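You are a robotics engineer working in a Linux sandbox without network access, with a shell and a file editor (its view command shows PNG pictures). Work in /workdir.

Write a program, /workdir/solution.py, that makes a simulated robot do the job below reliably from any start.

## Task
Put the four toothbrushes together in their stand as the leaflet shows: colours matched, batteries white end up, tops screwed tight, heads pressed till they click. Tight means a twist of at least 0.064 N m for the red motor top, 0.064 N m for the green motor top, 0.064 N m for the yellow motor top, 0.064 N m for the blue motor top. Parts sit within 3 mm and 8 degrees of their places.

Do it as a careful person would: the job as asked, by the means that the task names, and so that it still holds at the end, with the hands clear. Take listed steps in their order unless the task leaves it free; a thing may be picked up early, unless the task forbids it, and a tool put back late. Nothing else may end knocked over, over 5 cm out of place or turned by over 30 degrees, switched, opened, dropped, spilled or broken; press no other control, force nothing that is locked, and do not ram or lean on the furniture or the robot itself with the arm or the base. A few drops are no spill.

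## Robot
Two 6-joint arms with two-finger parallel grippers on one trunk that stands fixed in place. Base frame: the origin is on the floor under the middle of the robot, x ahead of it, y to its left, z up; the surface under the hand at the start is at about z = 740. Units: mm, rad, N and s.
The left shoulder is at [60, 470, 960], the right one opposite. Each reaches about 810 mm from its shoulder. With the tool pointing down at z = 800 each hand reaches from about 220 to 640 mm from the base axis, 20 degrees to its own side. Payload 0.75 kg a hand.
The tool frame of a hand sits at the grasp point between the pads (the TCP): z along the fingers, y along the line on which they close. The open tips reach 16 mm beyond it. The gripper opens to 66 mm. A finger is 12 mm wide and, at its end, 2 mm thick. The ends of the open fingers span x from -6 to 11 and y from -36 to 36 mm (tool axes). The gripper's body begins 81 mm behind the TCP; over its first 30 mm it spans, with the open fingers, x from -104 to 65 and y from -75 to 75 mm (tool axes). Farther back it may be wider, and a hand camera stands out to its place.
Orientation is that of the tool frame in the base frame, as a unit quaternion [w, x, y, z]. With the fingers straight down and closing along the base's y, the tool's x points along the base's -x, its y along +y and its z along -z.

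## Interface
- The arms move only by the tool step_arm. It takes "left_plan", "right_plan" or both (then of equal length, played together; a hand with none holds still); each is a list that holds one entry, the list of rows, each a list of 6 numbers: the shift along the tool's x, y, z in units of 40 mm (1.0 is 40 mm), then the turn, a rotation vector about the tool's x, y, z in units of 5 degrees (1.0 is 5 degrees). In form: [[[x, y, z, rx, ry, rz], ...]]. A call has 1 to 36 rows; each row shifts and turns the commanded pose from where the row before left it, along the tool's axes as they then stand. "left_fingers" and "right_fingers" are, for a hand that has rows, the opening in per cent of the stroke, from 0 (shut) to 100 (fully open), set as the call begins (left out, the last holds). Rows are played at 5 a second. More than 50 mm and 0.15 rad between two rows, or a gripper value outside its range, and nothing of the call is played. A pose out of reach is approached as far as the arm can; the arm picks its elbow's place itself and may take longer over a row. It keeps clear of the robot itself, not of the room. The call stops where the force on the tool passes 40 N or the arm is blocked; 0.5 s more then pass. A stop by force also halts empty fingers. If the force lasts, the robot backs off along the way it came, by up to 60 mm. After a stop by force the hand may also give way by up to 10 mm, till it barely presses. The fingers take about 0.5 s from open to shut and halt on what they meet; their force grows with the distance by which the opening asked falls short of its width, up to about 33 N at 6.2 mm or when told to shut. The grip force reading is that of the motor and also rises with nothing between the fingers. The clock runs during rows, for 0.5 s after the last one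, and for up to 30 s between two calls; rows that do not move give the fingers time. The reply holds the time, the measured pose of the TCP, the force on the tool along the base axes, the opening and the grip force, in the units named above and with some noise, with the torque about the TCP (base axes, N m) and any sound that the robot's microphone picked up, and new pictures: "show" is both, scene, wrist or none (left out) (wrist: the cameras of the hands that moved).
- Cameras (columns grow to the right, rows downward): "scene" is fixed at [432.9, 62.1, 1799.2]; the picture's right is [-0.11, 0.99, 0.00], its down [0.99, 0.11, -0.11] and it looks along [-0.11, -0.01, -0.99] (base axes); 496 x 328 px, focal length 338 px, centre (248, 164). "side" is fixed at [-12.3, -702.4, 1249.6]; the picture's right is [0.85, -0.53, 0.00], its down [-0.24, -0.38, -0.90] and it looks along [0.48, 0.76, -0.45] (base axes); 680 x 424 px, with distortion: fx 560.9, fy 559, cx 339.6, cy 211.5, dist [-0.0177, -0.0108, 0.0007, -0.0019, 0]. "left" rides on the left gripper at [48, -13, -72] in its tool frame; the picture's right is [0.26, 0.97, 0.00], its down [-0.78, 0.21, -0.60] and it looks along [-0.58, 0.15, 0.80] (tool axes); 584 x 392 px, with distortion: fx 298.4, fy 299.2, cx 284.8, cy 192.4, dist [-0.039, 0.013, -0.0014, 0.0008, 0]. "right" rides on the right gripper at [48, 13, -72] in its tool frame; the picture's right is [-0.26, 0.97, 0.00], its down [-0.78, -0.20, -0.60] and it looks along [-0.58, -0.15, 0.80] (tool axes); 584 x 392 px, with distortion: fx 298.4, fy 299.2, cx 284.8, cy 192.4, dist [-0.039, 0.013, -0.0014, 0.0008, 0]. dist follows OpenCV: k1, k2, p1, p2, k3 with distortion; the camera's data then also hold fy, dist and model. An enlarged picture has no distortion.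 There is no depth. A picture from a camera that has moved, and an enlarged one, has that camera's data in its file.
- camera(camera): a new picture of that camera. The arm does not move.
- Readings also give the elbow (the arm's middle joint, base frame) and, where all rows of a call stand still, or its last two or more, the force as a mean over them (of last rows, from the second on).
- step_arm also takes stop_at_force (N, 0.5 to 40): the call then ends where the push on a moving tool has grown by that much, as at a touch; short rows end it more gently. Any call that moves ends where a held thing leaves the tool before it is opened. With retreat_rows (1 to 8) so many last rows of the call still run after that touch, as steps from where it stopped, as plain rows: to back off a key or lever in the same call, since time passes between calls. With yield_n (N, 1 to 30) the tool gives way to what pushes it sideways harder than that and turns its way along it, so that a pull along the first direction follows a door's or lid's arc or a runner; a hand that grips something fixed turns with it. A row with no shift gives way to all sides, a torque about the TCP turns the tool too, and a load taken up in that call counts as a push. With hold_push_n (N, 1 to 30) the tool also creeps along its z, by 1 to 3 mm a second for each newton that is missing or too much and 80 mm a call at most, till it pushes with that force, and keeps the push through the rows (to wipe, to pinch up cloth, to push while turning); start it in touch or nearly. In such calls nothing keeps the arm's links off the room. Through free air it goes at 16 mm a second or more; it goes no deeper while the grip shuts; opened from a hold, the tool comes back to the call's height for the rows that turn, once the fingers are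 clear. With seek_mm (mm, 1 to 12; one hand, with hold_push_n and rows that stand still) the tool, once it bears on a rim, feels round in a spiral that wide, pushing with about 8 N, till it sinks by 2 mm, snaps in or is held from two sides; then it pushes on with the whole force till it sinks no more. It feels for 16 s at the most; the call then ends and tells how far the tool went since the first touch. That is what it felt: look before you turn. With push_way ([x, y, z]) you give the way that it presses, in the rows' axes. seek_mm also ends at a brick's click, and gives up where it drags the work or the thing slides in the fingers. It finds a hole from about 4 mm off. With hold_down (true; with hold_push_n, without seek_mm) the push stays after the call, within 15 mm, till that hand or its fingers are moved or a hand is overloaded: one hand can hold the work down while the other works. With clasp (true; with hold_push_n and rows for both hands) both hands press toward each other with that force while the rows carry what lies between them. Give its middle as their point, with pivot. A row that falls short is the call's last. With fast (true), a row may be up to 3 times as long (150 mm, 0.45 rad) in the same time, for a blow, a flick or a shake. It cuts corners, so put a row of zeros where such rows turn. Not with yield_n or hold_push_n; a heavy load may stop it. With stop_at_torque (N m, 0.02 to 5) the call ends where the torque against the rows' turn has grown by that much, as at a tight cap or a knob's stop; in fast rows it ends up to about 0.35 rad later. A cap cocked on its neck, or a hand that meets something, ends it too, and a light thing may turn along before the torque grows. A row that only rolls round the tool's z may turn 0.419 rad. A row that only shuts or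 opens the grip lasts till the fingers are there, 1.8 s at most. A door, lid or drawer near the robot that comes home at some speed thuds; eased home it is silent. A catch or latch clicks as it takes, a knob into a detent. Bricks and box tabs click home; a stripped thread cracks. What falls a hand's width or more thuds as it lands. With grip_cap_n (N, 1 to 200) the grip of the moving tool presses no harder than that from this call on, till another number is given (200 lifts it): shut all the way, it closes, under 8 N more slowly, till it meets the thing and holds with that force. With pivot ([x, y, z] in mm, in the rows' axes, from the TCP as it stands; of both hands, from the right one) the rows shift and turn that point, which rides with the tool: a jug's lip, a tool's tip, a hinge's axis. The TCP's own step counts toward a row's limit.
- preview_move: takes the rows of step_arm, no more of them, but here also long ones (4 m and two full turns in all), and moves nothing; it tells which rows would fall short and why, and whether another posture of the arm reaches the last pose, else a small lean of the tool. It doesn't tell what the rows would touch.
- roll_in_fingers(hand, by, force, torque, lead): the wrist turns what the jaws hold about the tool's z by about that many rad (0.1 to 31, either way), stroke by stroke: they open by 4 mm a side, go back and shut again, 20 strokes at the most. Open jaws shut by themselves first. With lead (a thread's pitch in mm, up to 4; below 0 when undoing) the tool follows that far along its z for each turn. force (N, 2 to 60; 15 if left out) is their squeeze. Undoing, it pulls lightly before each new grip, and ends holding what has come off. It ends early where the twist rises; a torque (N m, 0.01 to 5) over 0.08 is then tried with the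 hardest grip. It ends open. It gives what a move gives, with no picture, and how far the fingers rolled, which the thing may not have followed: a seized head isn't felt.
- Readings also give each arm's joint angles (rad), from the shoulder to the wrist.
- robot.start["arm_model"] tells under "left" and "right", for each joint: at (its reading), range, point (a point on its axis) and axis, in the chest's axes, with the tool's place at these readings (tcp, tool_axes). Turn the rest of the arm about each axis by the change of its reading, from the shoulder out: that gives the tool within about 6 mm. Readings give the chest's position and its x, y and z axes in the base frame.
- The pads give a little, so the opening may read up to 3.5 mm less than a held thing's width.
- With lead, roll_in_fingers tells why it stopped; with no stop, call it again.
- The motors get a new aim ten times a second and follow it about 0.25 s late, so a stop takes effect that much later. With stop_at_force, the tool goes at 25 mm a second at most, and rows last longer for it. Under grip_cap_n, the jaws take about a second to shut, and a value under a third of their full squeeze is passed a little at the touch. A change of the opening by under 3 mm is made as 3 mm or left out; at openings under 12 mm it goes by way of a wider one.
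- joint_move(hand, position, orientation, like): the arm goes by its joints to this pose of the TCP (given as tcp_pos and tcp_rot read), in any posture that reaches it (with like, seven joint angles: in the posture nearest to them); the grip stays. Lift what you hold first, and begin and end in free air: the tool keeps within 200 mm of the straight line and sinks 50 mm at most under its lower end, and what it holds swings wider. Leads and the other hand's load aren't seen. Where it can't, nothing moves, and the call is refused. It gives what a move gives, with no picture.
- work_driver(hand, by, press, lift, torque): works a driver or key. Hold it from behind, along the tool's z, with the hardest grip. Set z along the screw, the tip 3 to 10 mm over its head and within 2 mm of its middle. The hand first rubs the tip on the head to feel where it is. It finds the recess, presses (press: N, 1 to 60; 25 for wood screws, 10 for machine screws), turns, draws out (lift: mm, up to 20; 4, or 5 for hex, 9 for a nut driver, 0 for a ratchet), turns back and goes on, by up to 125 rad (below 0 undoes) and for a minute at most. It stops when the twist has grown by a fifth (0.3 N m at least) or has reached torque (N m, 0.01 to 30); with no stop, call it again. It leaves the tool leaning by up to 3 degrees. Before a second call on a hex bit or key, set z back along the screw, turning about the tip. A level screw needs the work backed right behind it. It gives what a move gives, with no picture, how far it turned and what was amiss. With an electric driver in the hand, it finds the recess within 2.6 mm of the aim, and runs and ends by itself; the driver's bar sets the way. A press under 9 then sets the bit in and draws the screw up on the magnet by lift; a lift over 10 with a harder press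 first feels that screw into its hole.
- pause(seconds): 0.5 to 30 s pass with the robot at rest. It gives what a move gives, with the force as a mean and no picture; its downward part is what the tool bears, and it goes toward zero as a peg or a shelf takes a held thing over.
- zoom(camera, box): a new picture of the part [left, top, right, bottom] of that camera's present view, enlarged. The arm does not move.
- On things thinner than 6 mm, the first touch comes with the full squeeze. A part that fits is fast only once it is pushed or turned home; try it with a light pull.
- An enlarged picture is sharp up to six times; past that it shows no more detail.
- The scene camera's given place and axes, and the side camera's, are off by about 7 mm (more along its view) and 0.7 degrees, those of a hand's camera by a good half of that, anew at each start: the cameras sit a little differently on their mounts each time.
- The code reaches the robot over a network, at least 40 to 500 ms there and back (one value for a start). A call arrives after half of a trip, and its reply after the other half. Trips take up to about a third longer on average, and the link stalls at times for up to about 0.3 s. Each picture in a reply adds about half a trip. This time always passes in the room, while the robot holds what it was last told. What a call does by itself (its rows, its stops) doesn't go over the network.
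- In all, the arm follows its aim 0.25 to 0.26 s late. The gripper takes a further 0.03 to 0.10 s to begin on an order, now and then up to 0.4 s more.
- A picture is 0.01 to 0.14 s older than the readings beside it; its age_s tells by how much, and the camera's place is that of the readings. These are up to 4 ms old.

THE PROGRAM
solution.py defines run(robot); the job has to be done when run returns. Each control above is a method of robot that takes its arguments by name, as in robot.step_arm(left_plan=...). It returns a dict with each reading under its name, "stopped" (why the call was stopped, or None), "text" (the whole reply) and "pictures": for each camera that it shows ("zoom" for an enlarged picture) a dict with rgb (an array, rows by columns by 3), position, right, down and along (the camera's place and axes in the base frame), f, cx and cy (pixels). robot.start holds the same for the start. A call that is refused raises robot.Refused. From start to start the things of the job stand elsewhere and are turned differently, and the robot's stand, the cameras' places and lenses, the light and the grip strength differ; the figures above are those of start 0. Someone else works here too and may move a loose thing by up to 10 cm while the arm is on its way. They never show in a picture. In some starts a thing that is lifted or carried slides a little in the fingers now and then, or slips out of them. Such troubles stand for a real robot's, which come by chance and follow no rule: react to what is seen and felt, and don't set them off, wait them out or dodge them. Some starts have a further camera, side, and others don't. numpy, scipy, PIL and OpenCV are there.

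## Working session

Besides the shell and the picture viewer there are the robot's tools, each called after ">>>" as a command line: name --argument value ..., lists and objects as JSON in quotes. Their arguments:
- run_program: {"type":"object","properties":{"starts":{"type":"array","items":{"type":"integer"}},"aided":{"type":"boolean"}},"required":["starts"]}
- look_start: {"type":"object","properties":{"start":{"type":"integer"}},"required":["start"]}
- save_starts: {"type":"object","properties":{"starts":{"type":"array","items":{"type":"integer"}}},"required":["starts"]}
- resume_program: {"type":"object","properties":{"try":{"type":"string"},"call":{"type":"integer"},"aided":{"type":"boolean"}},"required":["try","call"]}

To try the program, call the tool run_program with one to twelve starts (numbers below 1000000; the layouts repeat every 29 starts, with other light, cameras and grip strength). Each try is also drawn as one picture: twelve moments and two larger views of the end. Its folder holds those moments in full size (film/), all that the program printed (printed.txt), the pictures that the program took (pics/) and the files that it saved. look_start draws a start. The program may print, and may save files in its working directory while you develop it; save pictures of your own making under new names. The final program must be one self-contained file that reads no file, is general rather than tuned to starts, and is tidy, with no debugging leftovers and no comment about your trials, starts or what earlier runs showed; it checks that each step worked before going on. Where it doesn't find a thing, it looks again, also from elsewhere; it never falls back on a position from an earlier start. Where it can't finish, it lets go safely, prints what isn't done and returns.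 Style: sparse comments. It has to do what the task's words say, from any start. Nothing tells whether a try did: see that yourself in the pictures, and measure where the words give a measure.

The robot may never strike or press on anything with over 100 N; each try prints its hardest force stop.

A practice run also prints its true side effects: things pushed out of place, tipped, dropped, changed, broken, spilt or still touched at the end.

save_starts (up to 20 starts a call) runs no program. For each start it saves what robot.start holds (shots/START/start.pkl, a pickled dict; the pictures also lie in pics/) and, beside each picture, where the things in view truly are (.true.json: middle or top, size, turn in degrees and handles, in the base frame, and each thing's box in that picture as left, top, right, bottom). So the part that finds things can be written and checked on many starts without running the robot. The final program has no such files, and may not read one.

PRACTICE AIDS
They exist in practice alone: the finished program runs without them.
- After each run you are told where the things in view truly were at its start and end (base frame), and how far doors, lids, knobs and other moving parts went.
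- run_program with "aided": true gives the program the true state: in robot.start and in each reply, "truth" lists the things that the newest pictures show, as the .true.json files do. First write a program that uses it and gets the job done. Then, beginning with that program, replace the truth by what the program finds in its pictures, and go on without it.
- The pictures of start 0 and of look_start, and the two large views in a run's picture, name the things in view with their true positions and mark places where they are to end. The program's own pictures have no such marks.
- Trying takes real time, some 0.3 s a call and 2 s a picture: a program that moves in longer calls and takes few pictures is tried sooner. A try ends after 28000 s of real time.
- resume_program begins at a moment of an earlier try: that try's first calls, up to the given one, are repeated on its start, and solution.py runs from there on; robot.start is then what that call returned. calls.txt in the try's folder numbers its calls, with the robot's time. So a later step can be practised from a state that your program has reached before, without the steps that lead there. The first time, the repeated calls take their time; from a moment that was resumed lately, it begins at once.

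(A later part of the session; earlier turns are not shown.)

```bash
cd /workdir && wc -l src/* && cat src/20_vision.py
```

```text
   124 src/10_geometry.py
   185 src/20_vision.py
   250 src/30_parts.py
   133 src/35_stand.py
    34 src/38_hand.py
   331 src/40_arm.py
    83 src/45_eyes.py
   245 src/50_finding.py
   250 src/55_plans.py
   348 src/60_handling.py
   338 src/70_job.py
  2321 total


# ---------------------------------------------------------------- pictures

# hue, half width of the hue band, least saturation
HUES = {'red': (1, 12, 0.5), 'green': (132, 28, 0.36), 'blue': (222, 17, 0.42),
        'yellow': (51.5, 12.5, 0.45), 'purple': (270, 26, 0.3), 'cyan': (196, 22, 0.2),
        'towel': (45, 8, 0.53), 'shirt': (182, 28, 0.2)}
TINTS = {'red': (1, -0.8, -0.2), 'green': (-0.8, 1, -0.2), 'blue': (-0.7, -0.3, 1),
         'yellow': (0, 1, -1), 'purple': (0, -1, 1), 'cyan': (-1.5, 0.5, 1),
         'light': (0, 0.2, 0.8), 'dark': (-0.4, -0.4, -0.2), 'mat': (-1.3, 0, 0.9)}


def shade(rgb, name):
    """A measure that is higher on things of this colour than on their usual backgrounds."""
    if name == 'vivid':
        return 1 - rgb.min(-1) / (rgb.max(-1) + 0.03)
    return np.log(np.maximum(rgb, 0) + 0.04) @ np.float32(TINTS[name])


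def contrast(inner, outer, name):
    """How well the colours on the two sides of an edge suit a thing of this colour. Pale things may be
    lighter or darker than what lies behind them."""
    if name not in ('white', 'cyan'):
        return ramp(shade(inner, name) - shade(outer, name), 0.04, 0.25)
    tone = np.log(np.maximum(inner, 0) + 0.04) - np.log(np.maximum(outer, 0) + 0.04)
    differs = np.maximum(ramp(np.ptp(tone, axis=-1), 0.04, 0.2), 0.7 * ramp(np.abs(tone.mean(-1)), 0.05, 0.25))
    chroma = np.ptp(inner, axis=-1) / (inner.max(-1) + 0.04)
    suits = ramp(chroma, 0.25, 0.15) if name == 'white' else ramp(shade(inner, 'cyan'), 0.05, 0.25)
    return differs * suits * ramp(inner.max(-1), -0.05, 0.18)


class View:
    """An undistorted picture, the pose of its camera and maps of the colours in it."""

    def __init__(self, picture, gains):
        rgb = picture['rgb']
        self.f = picture['f']
        self.centre = np.array([picture['cx'], picture['cy']]) - 0.5
        self.size = np.array(rgb.shape[1::-1])
        if 'dist' in picture:
            ideal = np.array([[self.f, 0, self.centre[0]], [0, self.f, self.centre[1]], [0, 0, 1]])
            real = ideal.copy()
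            real[1, 1] = picture['fy']
            grid = cv2.initUndistortRectifyMap(real, np.array(picture['dist'], float), None, ideal,
                                               rgb.shape[1::-1], cv2.CV_32FC1)
            rgb = cv2.remap(rgb, *grid, cv2.INTER_CUBIC, borderMode=cv2.BORDER_REPLICATE)
        self.rgb = cv2.GaussianBlur(rgb.astype(np.float32), (0, 0), 0.7) * np.float32(gains / 255)
        self.T = self.given = camera_pose(picture)
        self.gains, self.doubt = gains, 2.25 * np.eye(3)
        self.hidden = np.zeros(rgb.shape[:2], np.uint8)
        self.maps, self.slip, self.share = {}, np.zeros(3), 0

    @property
    def eye(self):
        return self.T[:3, 3]

    def balance(self, grey):
        self.gains = self.gains * grey.mean() / grey
        self.rgb, self.maps = self.rgb * np.float32(grey.mean() / grey), {}

    def map(self, name):
        if name not in self.maps:
            hue, sat, val = cv2.split(cv2.cvtColor(self.rgb, cv2.COLOR_RGB2HSV))
            if name in ('light', 'white'):
                m = ramp(sat, 0.24, 0.14) * ramp(val, 0.18, 0.28)
            else:
                middle, width, least = HUES[name]
                off = np.abs((hue - middle + 180) % 360 - 180)
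                m = (ramp(off, width + 2.5, width - 2.5) * ramp(sat, least - 0.07, least + 0.07)
                     * ramp(val, 0.11, 0.16))
            self.maps[name] = m.astype(np.float32)
        return self.maps[name]

    def depth(self, X):
        return (X - self.eye) @ self.T[:3, 2]

    def project(self, X):
        v = (X - self.eye) @ self.T[:3, :3]
        return np.clip(v[..., :2] / np.maximum(v[..., 2:], 1) * self.f + self.centre, -9999, 9999)

    def cast(self, uv, z):
        """The points at height z that these pixels show."""
        ray = np.insert((np.asarray(uv) - self.centre) / self.f, 2, 1, -1) @ self.T[:3, :3].T
        return self.eye + ray * (z - self.eye[2]) / np.minimum(ray[..., 2:], -1e-3)

    def frames(self, uv, margin):
        return ((uv > margin) & (uv < self.size - 1 - margin)).all(-1)

    def shows(self, uv, margin=3):
        return self.frames(uv, margin) & (self.at(self.hidden, uv) == 0)

    def at(self, image, uv):
        x, y = np.moveaxis(np.clip(uv + 0.5, 0, self.size - 1).astype(int), -1, 0)
        return image[y, x]

    def paint(self, mask, X, grow=0):
        """Fill the convex outline of the points X in a mask."""
        X = X[self.depth(X) > 4]
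        if len(X) > 2:
            hull = cv2.convexHull(np.round(self.project(X) * 8).astype(np.int32))
            cv2.fillConvexPoly(mask, hull, 1, shift=3)
            if grow:
                cv2.polylines(mask, [hull], True, 1, int(2 * grow + 1), shift=3)


def camera_pose(picture):
    U, _, V = np.linalg.svd(np.array([picture['right'], picture['down'], picture['along']]).T)
    return pose(U @ V, picture['position'])


def sample(image, uv):
    return cv2.remap(image, uv.astype(np.float32), None, cv2.INTER_LINEAR,
                     borderMode=cv2.BORDER_REPLICATE)


class Edges:
    """Points on a model's edges: place, direction of the edge, the way out, the map inside."""

    def __init__(self, pieces):
        pieces = [(X, t, out, np.full(len(X), name, 'U8')) for X, t, out, name in pieces]
        self.X, self.along, self.out, self.name = (
            np.concatenate([np.broadcast_to(p[k], p[0].shape) if k < 3 else p[k] for p in pieces])
            for k in range(4))

    def keep(self, chosen):
        self.X, self.along = self.X[chosen], self.along[chosen]
        self.out, self.name = self.out[chosen], self.name[chosen]
        return self

    def normals(self, eye):
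        m = unit(np.cross(self.along, self.X - eye))
        return m * np.where(dot(m, self.out) < 0, -1, 1)[:, None]

    def search(self, view, reach, about):
        """Seek each edge within reach pixels. Gives the offsets of those that were found, their
        change with a twist of the model, and the number that should have been seen."""
        self.keep(view.shows(view.project(self.X), 4) & (view.depth(self.X) > 20))
        if not len(self.X):
            return np.zeros(0), np.zeros((0, 6)), 0
        uv, m = view.project(self.X), self.normals(view.eye)
        n = m @ view.T[:3, :2]
        scale = view.f / view.depth(self.X) / norm(n)
        n = unit(n)
        deep = int(np.clip(1.5 * scale.mean(), 3, 10))
        t = np.arange(-int(reach) - deep, int(reach) + 4.0)
        lines = uv[:, None] + t[:, None] * n[:, None]
        beside = n[:, None, ::-1] * [1.5, -1.5]
        C = sum(sample(view.rgb, lines + k * beside) for k in (-1, 0, 1)) / 3
        inner = np.mean([C[:, deep - k:-3 - k] for k in range(2, deep + 1)], 0)
        outer = (C[:, deep + 2:-1] + C[:, deep + 3:]) / 2
        step = np.sqrt(norm(C[:, deep + 1:-2] - C[:, deep - 1:-4]))
        for name in set(self.name):
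            step[self.name == name] *= contrast(inner[self.name == name], outer[self.name == name], name)
        t = t[deep:-3]
        offset = t[np.argmax(step * np.exp(-0.3 * (t / reach) ** 2), 1)]
        for _ in range(2):
            across = offset[:, None] + np.arange(-2.5, 2.6, 0.5)
            C = sample(view.rgb, uv[:, None] + across[..., None] * n[:, None])
            inner, outer = C[:, :1], C[:, -1:]
            share = dot(C - outer, inner - outer) / (dot(inner - outer, inner - outer) + 1e-9)
            offset = offset + np.clip(np.clip(share, 0, 1).sum(1) / 2 - 2.75, -1, 1)
        found = (step.max(1) > 0.15) & view.shows(uv + offset[:, None] * n, 4)
        J = np.c_[m, np.cross(self.X - about, m)] * scale[:, None]
        return offset[found], J[found], len(uv)


def circle(centre, radius, axes=np.eye(3), count=24):
    a = (np.arange(count) + 0.5) * 2 * np.pi / count
    out = np.outer(np.cos(a), axes[:, 0]) + np.outer(np.sin(a), axes[:, 1])
    return centre + radius * out, np.cross(axes[:, 2], out), out


def rectangle(T, x0, x1, y0, y1, z, spacing):
    sides = []
    corners = np.array([[x0, y0, z], [x1, y0, z], [x1, y1, z], [x0, y1, z]], float)
    for a, b in zip(corners, np.roll(corners, -1, 0)):
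        t = np.linspace(0, 1, int(norm(b - a) / spacing) + 3)[1:-1, None]
        along = unit(b - a)
        sides.append((apply(T, a + t * (b - a)), T[:3, :3] @ along, T[:3, :3] @ np.cross(along, UP)))
    return sides


def robust(offset, spread):
    return (1 + (offset / spread) ** 2) ** -2.0
```

```bash
cd /workdir && cat src/70_job.py
```

```text
# ---------------------------------------------------------------- the job

class Job(Hands):
    """The steps of the leaflet."""

    def on(self, brush, height):
        return pose(self.world.stand.T[:3, :3], brush.point(height))

    def align(self, arm, view, brush, height):
        """Shift a view, and its hand, so that a brush is seen in its place near a height."""
        trial, ray = copy(brush), unit(brush.point(height) - view.eye)
        trial.covered = max(brush.covered, FLOOR + min(height, SEAT['ring']) - 45)
        prior = block_diag(np.linalg.inv(arm.doubt + 0.3 * np.eye(3)), 1e8 * np.eye(3))
        others = self.world.things(brush) + [brush.newcomer] * ('top' in brush.kinds and bool(brush.newcomer))
        share = brush.solids and fit_part(trial, [view], prior, (6, 4, 2.5, 1.5, 0.8, 0.5), others, height, blind=30)
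        shift = brush.point(height) - trial.point(height)
        if not share or share < (0.56 if arm.held else 0.45) or norm(shift) > 3 + np.sqrt(3 * np.trace(arm.doubt)):
            arm.doubt = arm.doubt + 0.3 * np.eye(3)
            return False
        view.T = shifted(view.T, shift)
        arm.correct(shift)
        arm.doubt = 0.04 * np.eye(3) + ray @ arm.doubt @ ray * np.outer(ray, ray)
        return True

    def sight(self, arm, brush, views=None, touched=False):
        """Measure where the held part is over a brush, in a view of each hand. False if it is not seen.
        A brush that is touched may lean, and is no landmark then."""
        part = arm.held
        X = np.vstack([swollen(part.hull(), 5), circle(brush.point(ENTRY[part.kind] - 25), 17)[0]])
        views = views or {hand: self.eyes.close_up(hand, X) for hand in self.arms}
        arm.doubt = arm.doubt + touched * np.eye(3)
        for hand, view in () if touched else views.items():
            self.align(hand, view, brush, ENTRY[part.kind])
        return self.see_held(arm, views[arm], views[self.other(arm)], [brush] if brush.solids else [])

    def over(self, arm, brush, gap, aside=0 * EX, lean=0 * EX):
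        """The tool's pose with which the held part is some way over its entry."""
        T = self.on(brush, ENTRY[arm.held.kind] + gap)
        return twisted(T, np.r_[aside, lean], T[:3, 3]) @ inv(arm.hold)

    def askew(self, arm, brush):
        T = self.over(arm, brush, 0)
        return self.world.cost(arm, T, arm.reading('gripper_width'), PLACING[:2], [arm.held]) == np.inf

    def entered(self, part, brush):
        """Whether the held part has found its way in. A head that misses the shaft goes too far."""
        if part.kind == 'head':
            return self.link.clicked or -10.7 < gap_of(part) < -2.5
        return gap_of(part) < -{'top': 2, 'handle': 24}.get(part.kind, 12) and brush.under(part.point(0))

    def offer(self, arm, brush, tried):
        """Set the held part on its entry, twice at the most, while the other hand watches from a new side."""
        part, spy, over = arm.held, self.other(arm), partial(self.over, arm, brush)
        kind, entry, clear = part.kind, ENTRY[part.kind], brush.proud(part.kind)
        fall = 4 + int(entry - min(RELEASE[kind], entry - 3)) // 3
        way, lean = plan_draw(self.world, arm, self.on(brush, entry))
        poses = [arm.T, over(clear + 10, lean=lean), over(RELEASE[kind] - entry)]
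        view = self.watch(spy, brush.point(entry + 5), [brush, part], poses, tried)
        tried.append(view.eye)
        seen = self.sight(arm, brush, {spy: view, arm: self.view(arm)})
        if self.askew(arm, brush):
            raise Trouble(f'the {part} has slid too far in the fingers')
        way, lean = plan_draw(self.world, arm, self.on(brush, entry), spy.bulk())
        before, beyond = np.outer(DRAW[kind], way)
        for again in (len(tried) > 1, True):
            if lean.any() or abs(gap_of(part) - clear - 22) > 8 or not brush.under(part.point(0), 6):
                arm.line(over(clear + 16, lean=lean), 6)
            arm.line(over(clear + 7, lean=lean), 4, rest=2)
            if not self.sight(arm, brush) and not seen:
                raise Trouble(f'the {part} is not seen in the fingers')
            arm.settle(over(clear + 3.5, before * (not clear), lean), 2.5, 1 if lean.any() else 0.7, 2)
            if clear:
                # the top first passes over the battery, which then keeps it from straying
                arm.line(over(3.5, lean=lean), 2, rest=1, free=False)
                arm.line(over(3, before, lean), 2, free=False)
            if not clear or gap_of(part) < 5.3:
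                arm.line(over(-1.5, before, lean), 2, free=False)
                if lean.any():
                    arm.draw([over(-1, beyond, lean), over(-1, beyond * 0.7), over(-1)], fall)
                else:
                    arm.bear_down(2.5, rest=fall)
                if not self.entered(part, brush) and kind != 'head' and (again or not clear):
                    arm.bear_down(4, rest=3, seek_mm=3)
                if clear:
                    self.sight(arm, brush, touched=True)
                if self.entered(part, brush):
                    return
            arm.line(shifted(arm.T, (clear + 16 - gap_of(part)) * UP), 6)
        raise Trouble(f'the {part} does not go in')

    def insert(self, arm, brush):
        """Bring the held part over its brush and down into it, or onto it."""
        part, clear, tried = arm.held, brush.proud(arm.held.kind), []
        self.link.clicked = False
        for left in (2, 1, 0):
            self.travel(arm, self.over(arm, brush, clear + 26))
            try:
                return self.offer(arm, brush, tried)
            except Trouble:
                held = arm.reading('gripper_width') > 2
                if held and self.entered(part, brush):
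                    return
                if not (held and left) or self.askew(arm, brush):
                    raise
            arm.line(shifted(arm.T, max(clear + 26 - gap_of(part), 0) * UP), 8)

    def glimpse(self, spy, brush):
        """Seek the part that was let go on a brush in a close view. Gives how far it is off its seat, or None."""
        seat = self.on(brush, SEAT[brush.newcomer.kind])
        part, others = brush.newcomer.at(seat), self.world.things(brush)
        part.covered = FLOOR + {'handle': 29, 'battery': 81, 'ring': SEAT['ring'] + 2}.get(part.kind, 0)
        close = self.eyes.close_up(spy, swollen(np.vstack([part.hull(), part.point(-20)]), 12))
        self.align(spy, close, brush, SEAT[part.kind])
        upright = shifted(seat, np.outer([0, 5, 10, 16], UP))
        leaning = [twisted(upright[1], np.r_[0 * way, way], brush.foot) for way in circle(0, 5 * DEG, count=8)[0]]
        for poses, shift, lean in ((upright, 0.8, 0.5), (leaning, 3, 2))[:1 + (part.length > 60)]:
            prior = certainty([shift, shift, 3, lean, lean, 15])
            share, best = best_fit(lambda trial: (fit_part(trial, [close], prior, others=others), trial),
                                   map(part.at, poses), 0.03)
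            if share > 0.48:
                brush.newcomer.T = best.T
                return np.abs(twist(seat, best.T, seat[:3, 3]))

    def sits(self, kind, offsets):
        if not offsets:
            return kind == 'head' and self.link.clicked
        off = np.median(offsets, 0)
        high = {'top': 8.5, 'head': 3 if self.link.clicked else 1.6}.get(kind, 3)
        return norm(off[:2]) < 4 and off[2] < high and (kind != 'head' or off[5] < 5.5 * DEG)

    def inspect(self, spy, brush):
        """Look at the part that was let go on a brush, if need be from more sides. True if it sits right."""
        part, world = brush.newcomer, self.world
        world.parts = [other for other in world.parts if not brush.under(other.middle)]
        for _ in range(4):
            if brush.eyes or np.abs(spy.q - PARK).max() < 0.3:
                spy = self.other(spy) if len(brush.eyes) % 2 else spy
                self.park(self.other(spy))
                self.watch(spy, brush.point(max(SEAT[part.kind] + 15, ENTRY[part.kind] + 5)), [brush], tried=brush.eyes)
            brush.eyes.append(apply(spy.T, spy.camera[:3, 3]))
            off = self.glimpse(spy, brush)
            brush.offsets += [] if off is None else [off]
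            if len(brush.offsets) > 1 or brush.offsets and self.sits(part.kind, brush.offsets):
                break
        if self.sits(part.kind, brush.offsets):
            self.loose.remove((part.kind, part.colour))
            brush.add(part.kind)
            return True
        world.parts += [part] * bool(brush.offsets)
        self.stale = self.stale or not brush.offsets
        return False

    def turn_top(self, brush, stroke, alone):
        """Take the top of a brush and turn it clockwise, one stroke each time that this is resumed."""
        arm, opening = stroke.arm, WIDTH['top'] + 10
        # bearing down stretches the arm a little
        poses = pose(p=brush.foot - 1.2 * alone * unit((brush.foot - arm.shoulder) * [1, 1, 0])) @ stroke.poses
        view = self.view(arm, self.travel(arm, backed(poses[0], 60), alone, opening=opening, rest=2, show='wrist'))
        self.align(arm, view, brush, SEAT['top'] + 20)
        arm.settle(backed(poses[0], 38), 10, 2.5, 9, poses[0][:3, 2])
        path = list(arm.solve_all(poses)[0])
        while True:
            arm.settle(poses[0], 10, 1.5 if alone else 3, 4)
            arm.close(WIDTH['top'], 200 if alone else 15)
            if alone:
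                arm.bear_down(3, thinned(path, arm.q - path[0]))
            else:
                arm.follow(thinned(path, arm.q - path[0]), rest=1, free=False)
            arm.open(opening)
            yield stroke.sweep
            arm.follow(thinned(path[::-1]))

    def run_down(self, brush):
        """Screw a top down with one hand; at the end the handle turns along."""
        stroke = min((plan_stroke(self.world, arm, brush) for arm in self.arms), key=by_cost)
        if stroke.poses is not None:
            turned = 0
            for sweep in self.turn_top(brush, stroke, True):
                turned += sweep
                if turned > 6.3 * np.pi:
                    break
            self.withdraw(stroke.arm, distance=55, prefer=-stroke.arm.T[:3, 2])
        brush.slack = 1

    def tighten(self, brush):
        """Hold the handle and turn the top till it sinks no more and the fingers slip on it."""
        holder, hold, stroke = plan_hold(self.world, self.arms, brush)
        T = pose(p=brush.foot) @ hold
        view = self.view(holder, self.travel(holder, backed(T, 55), opening=WIDTH['handle'] + 8, rest=2, show='wrist'))
        self.align(holder, view, brush, SEAT['top'])
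        holder.settle(backed(T, 22), 10, 1.5, 3, T[:3, 2])
        holder.settle(T, 8, 1.2, 2.5, T[:3, 2])
        holder.close(WIDTH['handle'])
        top = Part('top', brush.colour, self.on(brush, SEAT['top']))
        before, turned, total = self.top_height(holder, top), 0, 0
        for sweep in self.turn_top(brush, stroke, False):
            turned, total = turned + sweep, total + sweep
            if turned > 80 * DEG:
                now = self.top_height(holder, top)
                tight = before - now < 0.45 * PITCH * turned / (2 * np.pi) and holder.grips(WIDTH['handle'])
                before, turned = now, 0
                if tight or total > 8 * np.pi:
                    break
        self.withdraw(stroke.arm, distance=55, prefer=-stroke.arm.T[:3, 2])
        self.park(stroke.arm)
        holder.open(WIDTH['handle'] + 8)
        self.withdraw(holder, distance=55, prefer=-holder.T[:3, 2])
        if top.point(0)[2] > FLOOR + SEAT['top'] + 3.5:
            self.run_down(brush)
            raise Trouble(f'the {top} had not caught its thread')
        if not tight:
            raise Trouble(f'the {top} is not tight')
        brush.slack = 0

    def top_height(self, holder, top):
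        """The height of the top's foot over the fingers that hold the handle."""
        close = self.eyes.close_up(holder, swollen(top.hull()[:64], 10))
        if fit_part(top, [close], certainty([1, 1, 4, 0.5, 0.5, 1]), (6, 3, 1.5, 0.8, 0.5)) < 0.25:
            raise Trouble(f'the {top} is not seen')
        return (top.point(0) - holder.T[:3, 3]) @ top.axis

    def choose(self, kind, brush):
        """The loose part that goes on a brush next."""
        for _ in range(3):
            while self.stale:
                self.survey()
            parts = [p for p in self.world.parts if p.kind == kind and p.colour not in set(COLOURS) - {brush.colour}]
            if parts:
                side = np.sign(brush.foot[1] - self.world.stand.T[1, 3])
                return max(parts, key=lambda part: (self.world.perched(part), side * part.middle[1]))
            self.stale = True
        raise Trouble(f'no {kind} for the {brush} is to be found')

    def straighten(self, arm, goal):
        """Bring a held part that is on its brush, and the brush with it, upright over the hole."""
        part = arm.held
        axes = goal[:3, :3] if part.kind == 'head' else turn_onto(part.axis, UP) @ part.T[:3, :3]
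        arm.line(pose(axes, np.r_[goal[:2, 3], part.point(0)[2]]) @ inv(arm.hold), 3, rest=1, free=False)

    def place(self, part, brush, avoid):
        """Take a part and let it go on a brush. Gives the hand that is free to watch."""
        goal = self.on(brush, RELEASE[part.kind])
        for _ in range(4):
            move = self.grip(part, goal, avoid)
            arm, brush.newcomer = move.arm, None
            # a top or a head that is on already would lift the brush, so it is put right where it is
            stuck = part.kind in ('top', 'head') and gap_of(part) < -2 and brush.under(part.middle, 20) and part.axis[2] > 0.98
            if stuck:
                self.link.clicked = self.link.clicked and part.point(0)[2] < goal[2, 3] + 2.5
                break
            self.withdraw(arm, prefer=UP * (20 if abs(part.axis[2]) > 0.95 else 1))
            if move.final:
                self.insert(arm, brush)
                break
            self.set_down(arm, move.goal, move.opening)
        else:
            raise Trouble(f'no grip on the {part} suits its place')
        if stuck or part.kind != 'handle' and not brush.under(part.point(0), 3):
            self.straighten(arm, goal)
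        self.world.parts.remove(part)
        brush.receive(part)
        arm.held = None
        if part.kind == 'head':
            arm.press(range(8, 37, 4), part.point(0)[2] - goal[2, 3] + 5)
        arm.open(move.opening)
        self.withdraw(arm, distance=55)
        return self.other(arm)

    def mount(self, kind, brush, avoid):
        """Put the next part on a brush, and see that it sits right."""
        if any(arm.held for arm in self.arms):
            raise Trouble('a hand is not free')
        if brush.newcomer and self.inspect(self.arms[0], brush):
            return
        if not self.inspect(self.place(self.choose(kind, brush), brush, avoid), brush):
            raise Trouble(f'the {brush.newcomer} is not in its place')

    def attempt(self, step, *arguments, tries=6):
        for count in range(tries):
            try:
                return step(*arguments)
            except Trouble as trouble:
                print(f'Trying again: {trouble}.' if count + 1 < tries else f'Giving up: {trouble}.')
                self.let_go()
        raise Trouble('a step failed every time')

    def hardship(self, kind, brush):
        try:
            return Planner(self.world, self.arms, self.choose(kind, brush)).plan(self.on(brush, RELEASE[kind])).cost
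        except Trouble:
            return np.inf

    def assemble(self):
        brushes = [self.world.brushes[self.world.stand.colours[k]] for k in (0, 3, 2, 1)]
        for kind in SEAT:
            while waiting := [brush for brush in brushes if kind not in brush.kinds or brush.slack]:
                brush = max(waiting, key=lambda brush: brush.slack)
                if brush.slack:
                    self.attempt(self.run_down if brush.slack > 1 else self.tighten, brush)
                    continue
                if self.hardship(kind, brush) > 14:
                    brush = min(waiting, key=lambda brush: self.hardship(kind, brush))
                self.attempt(self.mount, kind, brush, [])

    def report(self):
        for brush in self.world.brushes.values() if self.world else ():
            missing = [kind for kind in SEAT if kind not in brush.kinds] + ['tightening'] * bool(brush.slack)
            if missing:
                print(f'Not done on the {brush}: {", ".join(missing)}.')


def gap_of(part):
    """How far the foot of a part is over its entry."""
    return part.point(0)[2] - FLOOR - ENTRY[part.kind]


def thinned(path, offset=0):
    """A path with as few rows as its turns allow."""
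    step = 4 if np.abs(np.diff(path, axis=0))[:, :5].max() < 0.01 else 1
    return [q + offset for q in path[step:-1:step] + path[-1:]]


def run(robot):
    job = Job(robot)
    try:
        job.calibrate()
        job.assemble()
        print('All four toothbrushes are put together.')
    except Trouble as trouble:
        print(f'Stopped: {trouble}.')
        job.report()
    for arm in job.arms if job.world else ():
        try:
            job.park(arm)
        except Trouble as trouble:
            print(f'The {arm.side} arm stays where it is: {trouble}.')
```

```bash
cd /workdir && cat src/60_handling.py
```

```text
# ---------------------------------------------------------------- moving about and handling parts

PARK = np.array([0, -0.8, 2, 0, 1.5, 0])
# changes of shoulder and elbow that take the hand up and in
RAISES = [np.array([0, -a, b, 0, 0, 0]) for a, b in
          ((0.04, 0), (0.12, 0), (0.2, 0), (0.3, 0.15), (0.42, 0.15), (0.6, 0.4))]
# views in the stand's axes for the left arm: x, y, distance, heading, tilt, roll
CALIBRATION = [(0, 60, 330, 40, 20, -40), (0, 90, 260, 45, 15, -95), (0, 60, 260, 45, 10, 15),
               (0, 60, 260, -20, 45, 20), (0, 30, 260, 70, 35, -40), (0, -30, 280, 30, 50, -30),
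               (0, 30, 220, 0, 25, -80), (0, -40, 240, 40, 15, 30)]
SURVEY = [(-140, -20, 310, 80, 15, 0), (-80, 60, 320, 45, 0, 0), (-150, 250, 300, -50, 5, 0),
          (-60, 270, 320, 0, -5, 0), (110, 280, 320, 35, 15, 0), (110, 280, 340, -20, 20, 0)]
LOOSE = ([(kind, colour) for kind in ('top', 'handle') for colour in COLOURS] + [('battery', 'purple')] * 4
         + [('head', 'cyan')] * 4 + [('ring', colour) for colour in COLOURS])


class Hands:
    """Both arms, their eyes and what they know of the table."""

    def __init__(self, robot):
        self.link = Link(robot)
        self.arms = [Arm(self.link, side) for side in ('left', 'right')]
        self.eyes = Eyes(self.link, self.arms)
        self.world, self.loose, self.gone, self.stale, self.surveys = None, list(LOOSE), [], True, 0

    def other(self, arm):
        return self.arms[arm is self.arms[0]]

    def room(self, arm, poses, opening=0, skip=()):
        return self.world.room(np.array(poses), arm.balls(opening), [arm.held, *skip], self.other(arm).bulk())

    def swing(self, arm, q, **options):
        """Go to a posture over everything that is in the way."""
        arm.correct(-arm.nudge)
        best = (np.inf,)
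        for i, j in sorted(np.ndindex(len(RAISES), len(RAISES)), key=sum):
            stops = [arm.q, arm.q + RAISES[i], q + RAISES[j], q][i == 0:]
            stops[0] = arm.q
            path = [p for a, b in zip(stops, stops[1:]) for p in arm.swing(b, a)]
            fine = np.linspace([arm.q] + path[:-1], path, 3)[1:].swapaxes(0, 1).reshape(-1, 6)
            poses = np.array([arm.T] + [arm.tool(p) for p in fine])
            room = self.room(arm, poses, options.get('opening', 0))
            gone = np.r_[0, np.cumsum(norm(np.diff(poses[:, :3, 3], axis=0)))]
            lack = (np.min([room[0] + 0.2 * gone, room[-1] + 0.2 * (gone[-1] - gone)], 0).clip(None, 22) - room).max()
            if lack < best[0] - 1 and ((arm.low < fine) & (fine < arm.high + 0.05))[:, 1:3].all():
                best = (lack, path, room.min() - min(room[0], room[-1], 2))
            if lack < 2:
                break
        if len(best) == 1 or best[2] < 0:
            raise Trouble('no free way was found')
        return arm.follow(best[1], **options)

    def travel(self, arm, T, alone=True, **options):
        q = arm.solve(T, 0.01)
        if q is None:
            raise Trouble('a pose is out of reach')
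        if alone:
            self.park(self.other(arm))
        return self.swing(arm, q, **options)

    def park(self, arm):
        if np.abs(arm.q - PARK).max() > 0.15:
            self.swing(arm, PARK)

    def withdraw(self, arm, skip=(), distance=45, prefer=UP):
        """Back out along the straight way that leaves the most room."""
        ways = [unit(prefer), UP, -arm.T[:3, 2], *unit(UP + circle(0, 0.4, count=8)[0]), *unit(UP + circle(0, 1, count=8)[0])]
        rooms = [self.room(arm, shifted(arm.T, np.outer([0.15, 0.3, 0.5, 0.75, 1], way) * distance), skip=skip)
                 .clip(None, 6).mean() + 1.5 * way @ prefer for way in ways]
        for k in np.argsort(rooms)[::-1]:
            path = arm.straight(shifted(arm.T, distance * ways[k]), 12)
            if path:
                return arm.follow(path)

    def view(self, arm, reply=None):
        reply = reply or self.link.call('camera', camera=arm.side)
        return self.eyes.hand_view(arm, reply['pictures'][arm.side], self.world.things())

    def watch(self, spy, target, skip, poses=(), tried=()):
        """Post a hand where it sees a point from aside while the other goes through some poses."""
        world, other = self.world, self.other(spy)
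        R = tool_axes(np.arange(-100, 101, 10) * DEG, np.arange(25, 66, 10)[:, None] * DEG).reshape(-1, 3, 3)
        T = np.array([spy.aim(target, distance, axes) for axes in R for distance in (190, 225, 260)])
        sights = apply(T, spy.camera[:3, 3]) - target
        rays = pose(np.array([turn_onto(UP, way) for way in unit(sights)]), target)
        beam = np.c_[np.outer(np.arange(8, 170, 7), UP), np.full(24, 4)]
        free = np.min([world.room(shifted(rays, -lower * UP), beam, skip, placed((*poses, other.T)[0], other.balls()), False)
                       for lower in (0, 28)], 0)
        behind = world.leaflet.distance(apply(rays, np.outer(np.arange(40, 400, 20), -UP))).min(1)
        cost = (world.cost(spy, T, STROKE, [(0, 0), (30, 0)], other=other.bulk(*poses), margin=6)
                + 3 * ramp(free, 8, -8) + ramp(behind, 30, 10) + 12 * (rays[:, 2, 2] - 0.36) ** 2 + norm(sights) / 150)
        for eye in tried:
            cost += 3 * ramp(unit(sights) @ unit(eye - target), 0.85, 0.97)
        for _ in range(4):
            k = cost.argmin()
            try:
                return self.view(spy, self.travel(spy, T[k], alone=False, opening=STROKE, rest=2, show='wrist'))
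            except Trouble:
                cost[norm(T[:, :3, 3] - T[k, :3, 3]) < 50] = np.inf
        raise Trouble(f'the {spy.side} hand finds no place to watch from')

    def tour(self, arm, stations, turn=0):
        views = []
        for x, y, distance, heading, tilt, roll in stations:
            R = tool_axes(arm.sign * (heading + turn) * DEG, tilt * DEG) @ rot_z(-arm.sign * roll * DEG)
            T = arm.aim(apply(self.world.stand.T, [x, -arm.sign * y, DECK - 8]), distance, R)
            if arm.solve(T) is not None and T[2, 3] > FLOOR + 120:
                try:
                    views.append(self.view(arm, self.travel(arm, T, opening=STROKE, rest=2, show='wrist')))
                except Trouble:
                    continue
        return views

    def calibrate(self):
        for arm in self.arms:
            arm.follow(arm.swing(PARK))
        self.scene_views()
        self.world = World(self.eyes.stand)
        for arm in self.arms:
            for turn in (0, 15, -15):
                if len(arm.sightings) < 6:
                    self.tour(arm, CALIBRATION, turn)
            if len(arm.sightings) < 6:
                raise Trouble(f'the {arm.side} hand does not see the stand')

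    def scene_views(self):
        for name in ['scene', 'scene'] + ['side'] * ('side' in self.eyes.gains):
            try:
                return self.eyes.fixed_views(name)
            except Trouble:
                continue
        if self.world is None:
            raise Trouble('the stand is not to be seen')
        return []

    def survey(self):
        """Find all loose parts afresh, each time from somewhat other places."""
        turn = (0, 18, -18)[self.surveys % 3]
        views = [view for arm in self.arms[::-1] for view in self.tour(arm, SURVEY, turn)]
        for arm in self.arms:
            self.park(arm)
        self.identify(views + self.scene_views())

    def identify(self, views):
        world = self.world
        world.leaflet = world.leaflet or Leaflet(views, world.stand)
        outlines = [cloth_outline(view) for view in views]
        for view, outline in zip(views, outlines):
            view.hidden |= outline
        world.cloths = Cloths(views, outlines)
        spots = world.bare(grid((200, 780), (-520, 620), 4))
        former, world.parts, self.surveys = world.parts, [], self.surveys + 1
        for kind, colour in self.loose:
            former = [old for old in former if all(norm(old.middle - part.middle) > 15 for part in world.parts)]
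            part = next((old for old in former if (old.kind, old.colour) == (kind, colour)), None)
            for skip in (self.gone, [])[not self.gone:]:
                found = search(kind, colour, views, spots, world, world.things(), [world.leaflet, *skip],
                               0.2 if part else 0.1)
                if found:
                    part = found.at(shifted(found.T, -world.stand.distance(found.hull()).min() * UP))
                    break
            world.parts += [part] if part else []
        world.cloths = Cloths(views, outlines, world.parts)
        self.stale = len(world.parts) < len(self.loose) and self.surveys < 3

    def forget(self, part):
        """A part is not where it was thought to be, so the next survey looks elsewhere first."""
        self.world.parts = [other for other in self.world.parts if other is not part]
        self.gone, self.stale = self.gone[-3:] + [part], True

    def refind(self, part, view, radius):
        """Seek a part near its last place in one view."""
        world, others = self.world, self.world.things(part)
        starts = [shifted(part.T, min(radius / 3, 7) * way) for way in (0 * UP, EX, -EX, EY, -EY)]
        perched, spots = world.perched(part), around(part.middle, radius, 1.5 + radius / 50)
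        spots = world.bare(spots) if radius > 50 else spots
        found = not perched and search(part.kind, part.colour, [view], spots, world, others)

        def fit(trial):
            share = fit_part(trial, [view], resting(trial, 5, 2), (6, 3.5, 2, 1.2, 0.8), others)
            return share - 0.02 * abs(world.stand.distance(trial.hull()).min()) * (not perched), trial

        share, best = best_fit(fit, [part.at(T) for T in starts] + [found] * bool(found), 0.02)
        part.T = best.T if share > 0.47 else part.T
        return share > 0.47

    def audit(self, view, but):
        """Make sure that the loose parts in a view are still where they were."""
        for part in self.world.parts:
            X, normals, names = part.surface()
            own = (names == part.colour) & (apply(part.T, X)[:, 2] > part.middle[2] - 6)
            uv = view.project(apply(part.T, X[own]))
            if part is not but and not self.world.perched(part) and view.shows(uv, 15).all() and norm(view.eye - part.middle) < 400:
                evidence = Evidence([view], self.world.things(part))
                spots = around(part.T[:3, 3], 6, 3) + part.T[2, 3] * UP
                shown = evidence.share(part.colour, spots, X[own] @ part.T[:3, :3].T).max()
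                seen = view.at(evidence.free[0], uv).mean()
                hides_itself = part.kind == 'battery' and abs(unit(view.eye - part.middle) @ part.axis) > 0.9
                if seen > 0.8 and shown < 0.05 and not hides_itself and not self.refind(part, view, 120):
                    self.forget(part)
                    raise Trouble(f'the {part} has been moved')

    def measure(self, arm, part, view):
        """Measure a loose part and its neighbours in a hand's view. False if it lies elsewhere."""
        world, before, axis = self.world, part.middle, part.axis
        if not self.refind(part, view, 20) and not self.refind(part, view, 130):
            self.forget(part)
            raise Trouble(f'the {part} is not where it was')
        if norm(part.middle - before) > 30:
            return False
        close = self.eyes.close_up(arm, swollen(part.hull(), 10))
        self.refind(part, close, 6)
        if part.kind == 'ring':
            part.T = right_way_up(part, close, axis)
        if not world.perched(part):
            sunk = np.clip(-world.stand.distance(part.hull()).min(), -5, 5) * UP
            part.T, view.T = shifted(part.T, sunk), shifted(view.T, sunk)
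            arm.correct(sunk)
        self.audit(view, part)
        for other in world.parts:
            if other is not part and norm(other.middle - part.middle) < 100:
                trial = copy(other)
                if fit_part(trial, [view], resting(trial, 3, 0.3), (5, 3, 1.5, 1), world.things(other)) > 0.55:
                    other.T = trial.T
        return True

    def plan(self, arms, part, goal, avoid):
        """The best move for a part. A ring that cannot be turned over also fits the other way up."""
        move = Planner(self.world, arms, part, avoid).plan(goal)
        if part.kind == 'ring' and part.axis[2] < -0.5 and (move.cost > 30 or len(avoid) > 3):
            part.T = part.T @ RING_OVER
            move = Planner(self.world, arms, part, avoid).plan(goal)
        if move.cost == np.inf:
            if not self.world.perched(part):
                self.forget(part)
            raise Trouble(f'there is no way to take the {part}')
        return move

    def grip(self, part, goal, avoid):
        """Close a hand on a part with a grasp that suits the goal, or a place where the grip can be changed."""
        move = self.plan(self.arms, part, goal, avoid)
        for attempt in range(5):
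            arm = move.arm
            view = self.view(arm, self.travel(arm, self.standoff(part, move), opening=move.opening,
                                              rest=2, show='wrist'))
            measured = self.measure(arm, part, view)
            move = self.plan([arm] if attempt > 1 and measured else self.arms, part, goal, avoid)
            way = twist(arm.T, self.standoff(part, move), arm.T[:3, 3])
            if measured and move.arm is arm and norm(way[:3]) < 35 and norm(way[3:]) < 25 * DEG:
                break
        else:
            raise Trouble(f'no grasp of the {part} was settled on')
        T = part.T @ move.take
        avoid.append(move.take)
        if norm(way[:3]) > 4 or norm(way[3:]) > 3 * DEG:
            arm.settle(backed(self.standoff(part, move), -10), 10, 3.5, 9, T[:3, 2], opening=move.opening)
        arm.settle(backed(T, 8), 10, 1.2, 3, T[:3, 2], opening=move.opening)
        arm.settle(T, 4, 1.5, 1.5)
        arm.close(WIDTH[part.kind])
        arm.held, arm.hold = part, shifted(inv(move.give), apply(inv(arm.T), T[:3, 3]) * [1, 0, 1])
        arm.refresh()
        return move

    def standoff(self, part, move):
        T = part.T @ move.take
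        proud = 16 - apply(inv(T), part.hull())[:, 2].min()
        for back in np.arange(proud + 26, 0, -8):
            if move.arm.solve(backed(T, back), 0.03) is not None:
                break
        return backed(T, back)

    def see_held(self, arm, own, second=None, others=()):
        """Measure how a part sits in the fingers, even if it has slid or swung in them. False if it is not seen.
        A second view, of the other hand, also tells where the fingers are."""
        part, views = arm.held, [own, second] if second else [own]
        if arm.reading('gripper_width') < 2:
            raise Trouble(f'the {part} has slipped out')
        if second:
            arm.doubt = arm.doubt + 0.4 * np.eye(3)
            own.doubt, second.doubt = 0 * arm.doubt, arm.doubt + self.other(arm).doubt

        def fit(trial, play=(1.5, 0.8, 1.5, 1.5, 4, 1.5)):
            share = fit_part(trial, views, certainty(play, arm.T[:3, :3]), others=others, focus=0)
            return share * (trial.distance(apply(arm.T, 10 * UP)) < 8), trial, views[-1].slip

        best = best_fit(fit, [copy(part)])
        if best[0] < 0.6:
            other = best_fit(lambda trial: fit(trial, [3, 0.8, 3, 1.5, 8, 1.5]), map(part.at, slides(arm, views, others)))
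            best = other if other[0] > best[0] + 0.08 else best
        share, found, slip = best
        if share > 0.36:
            arm.hold = inv(arm.T) @ found.T
            arm.correct(arm.doubt @ np.linalg.solve(second.doubt, slip) if second else 0)
        return share > 0.36

    def set_down(self, arm, goal, opening):
        part = arm.held
        reply = self.travel(arm, shifted(goal @ inv(arm.hold), 40 * UP), rest=2, show='wrist')
        view = self.view(arm, reply)
        self.audit(view, part)
        self.see_held(arm, view)
        self.see_held(arm, self.eyes.close_up(arm, swollen(part.hull(), 10)))
        T = goal @ inv(arm.hold)
        if self.world.cost(arm, shifted(T, 3 * UP), opening, PLACING[:1], [part]) == np.inf:
            T = shifted(arm.T, (part.at(goal).hull()[:, 2].min() - part.hull()[:, 2].min()) * UP)
        arm.line(shifted(T, 25 * UP), 8)
        arm.line(shifted(T, 6 * UP), 6)
        arm.bear_down(1.5, rest=7)
        arm.open(opening)
        part.T = shifted(goal, (part.middle - apply(goal, part.length / 2 * UP)) * [1, 1, 0])
        self.withdraw(arm, prefer=-arm.T[:3, 2])

    def put_away(self, arm):
        """Set down whatever a hand holds, on the handiest free spot."""
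        part, opening = arm.held, WIDTH[arm.held.kind] + 10
        goals = np.array([T @ pose(rot_z(SPINS)) for T in Planner(self.world, [arm], part).rest_poses()])
        for drop in (0, 4, 10, 20):
            there = shifted(goals.reshape(-1, 4, 4), drop * UP)
            cost = self.world.cost(arm, there @ inv(arm.hold), opening, PLACING, [part])
            cost += 30 * bool(drop) * there[:, 2, 2]
            if cost.min() < np.inf:
                self.stale = self.stale or drop > 0
                return self.set_down(arm, there[cost.argmin()], opening)
        raise Trouble(f'there is no place for the {part}')

    def let_go(self):
        """Bring both hands to a safe, empty state, whatever has happened."""
        for arm in sorted(self.arms, key=lambda arm: -arm.T[2, 3]):
            for _ in range(3):
                try:
                    if arm.held and arm.reading('gripper_width') < 2:
                        self.forget(arm.held)
                        arm.held = None
                    if not arm.held and arm.opening == 0:
                        arm.open(arm.reading('gripper_width') + 9)
                    if self.room(arm, [arm.T])[0] < 12:
                        self.withdraw(arm, prefer=UP if arm.held else -arm.T[:3, 2])
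                    if arm.held:
                        self.put_away(arm)
                    break
                except Trouble:
                    self.stale = True


def swollen(X, margin):
    return X + margin * unit(X - X.mean(0))
```

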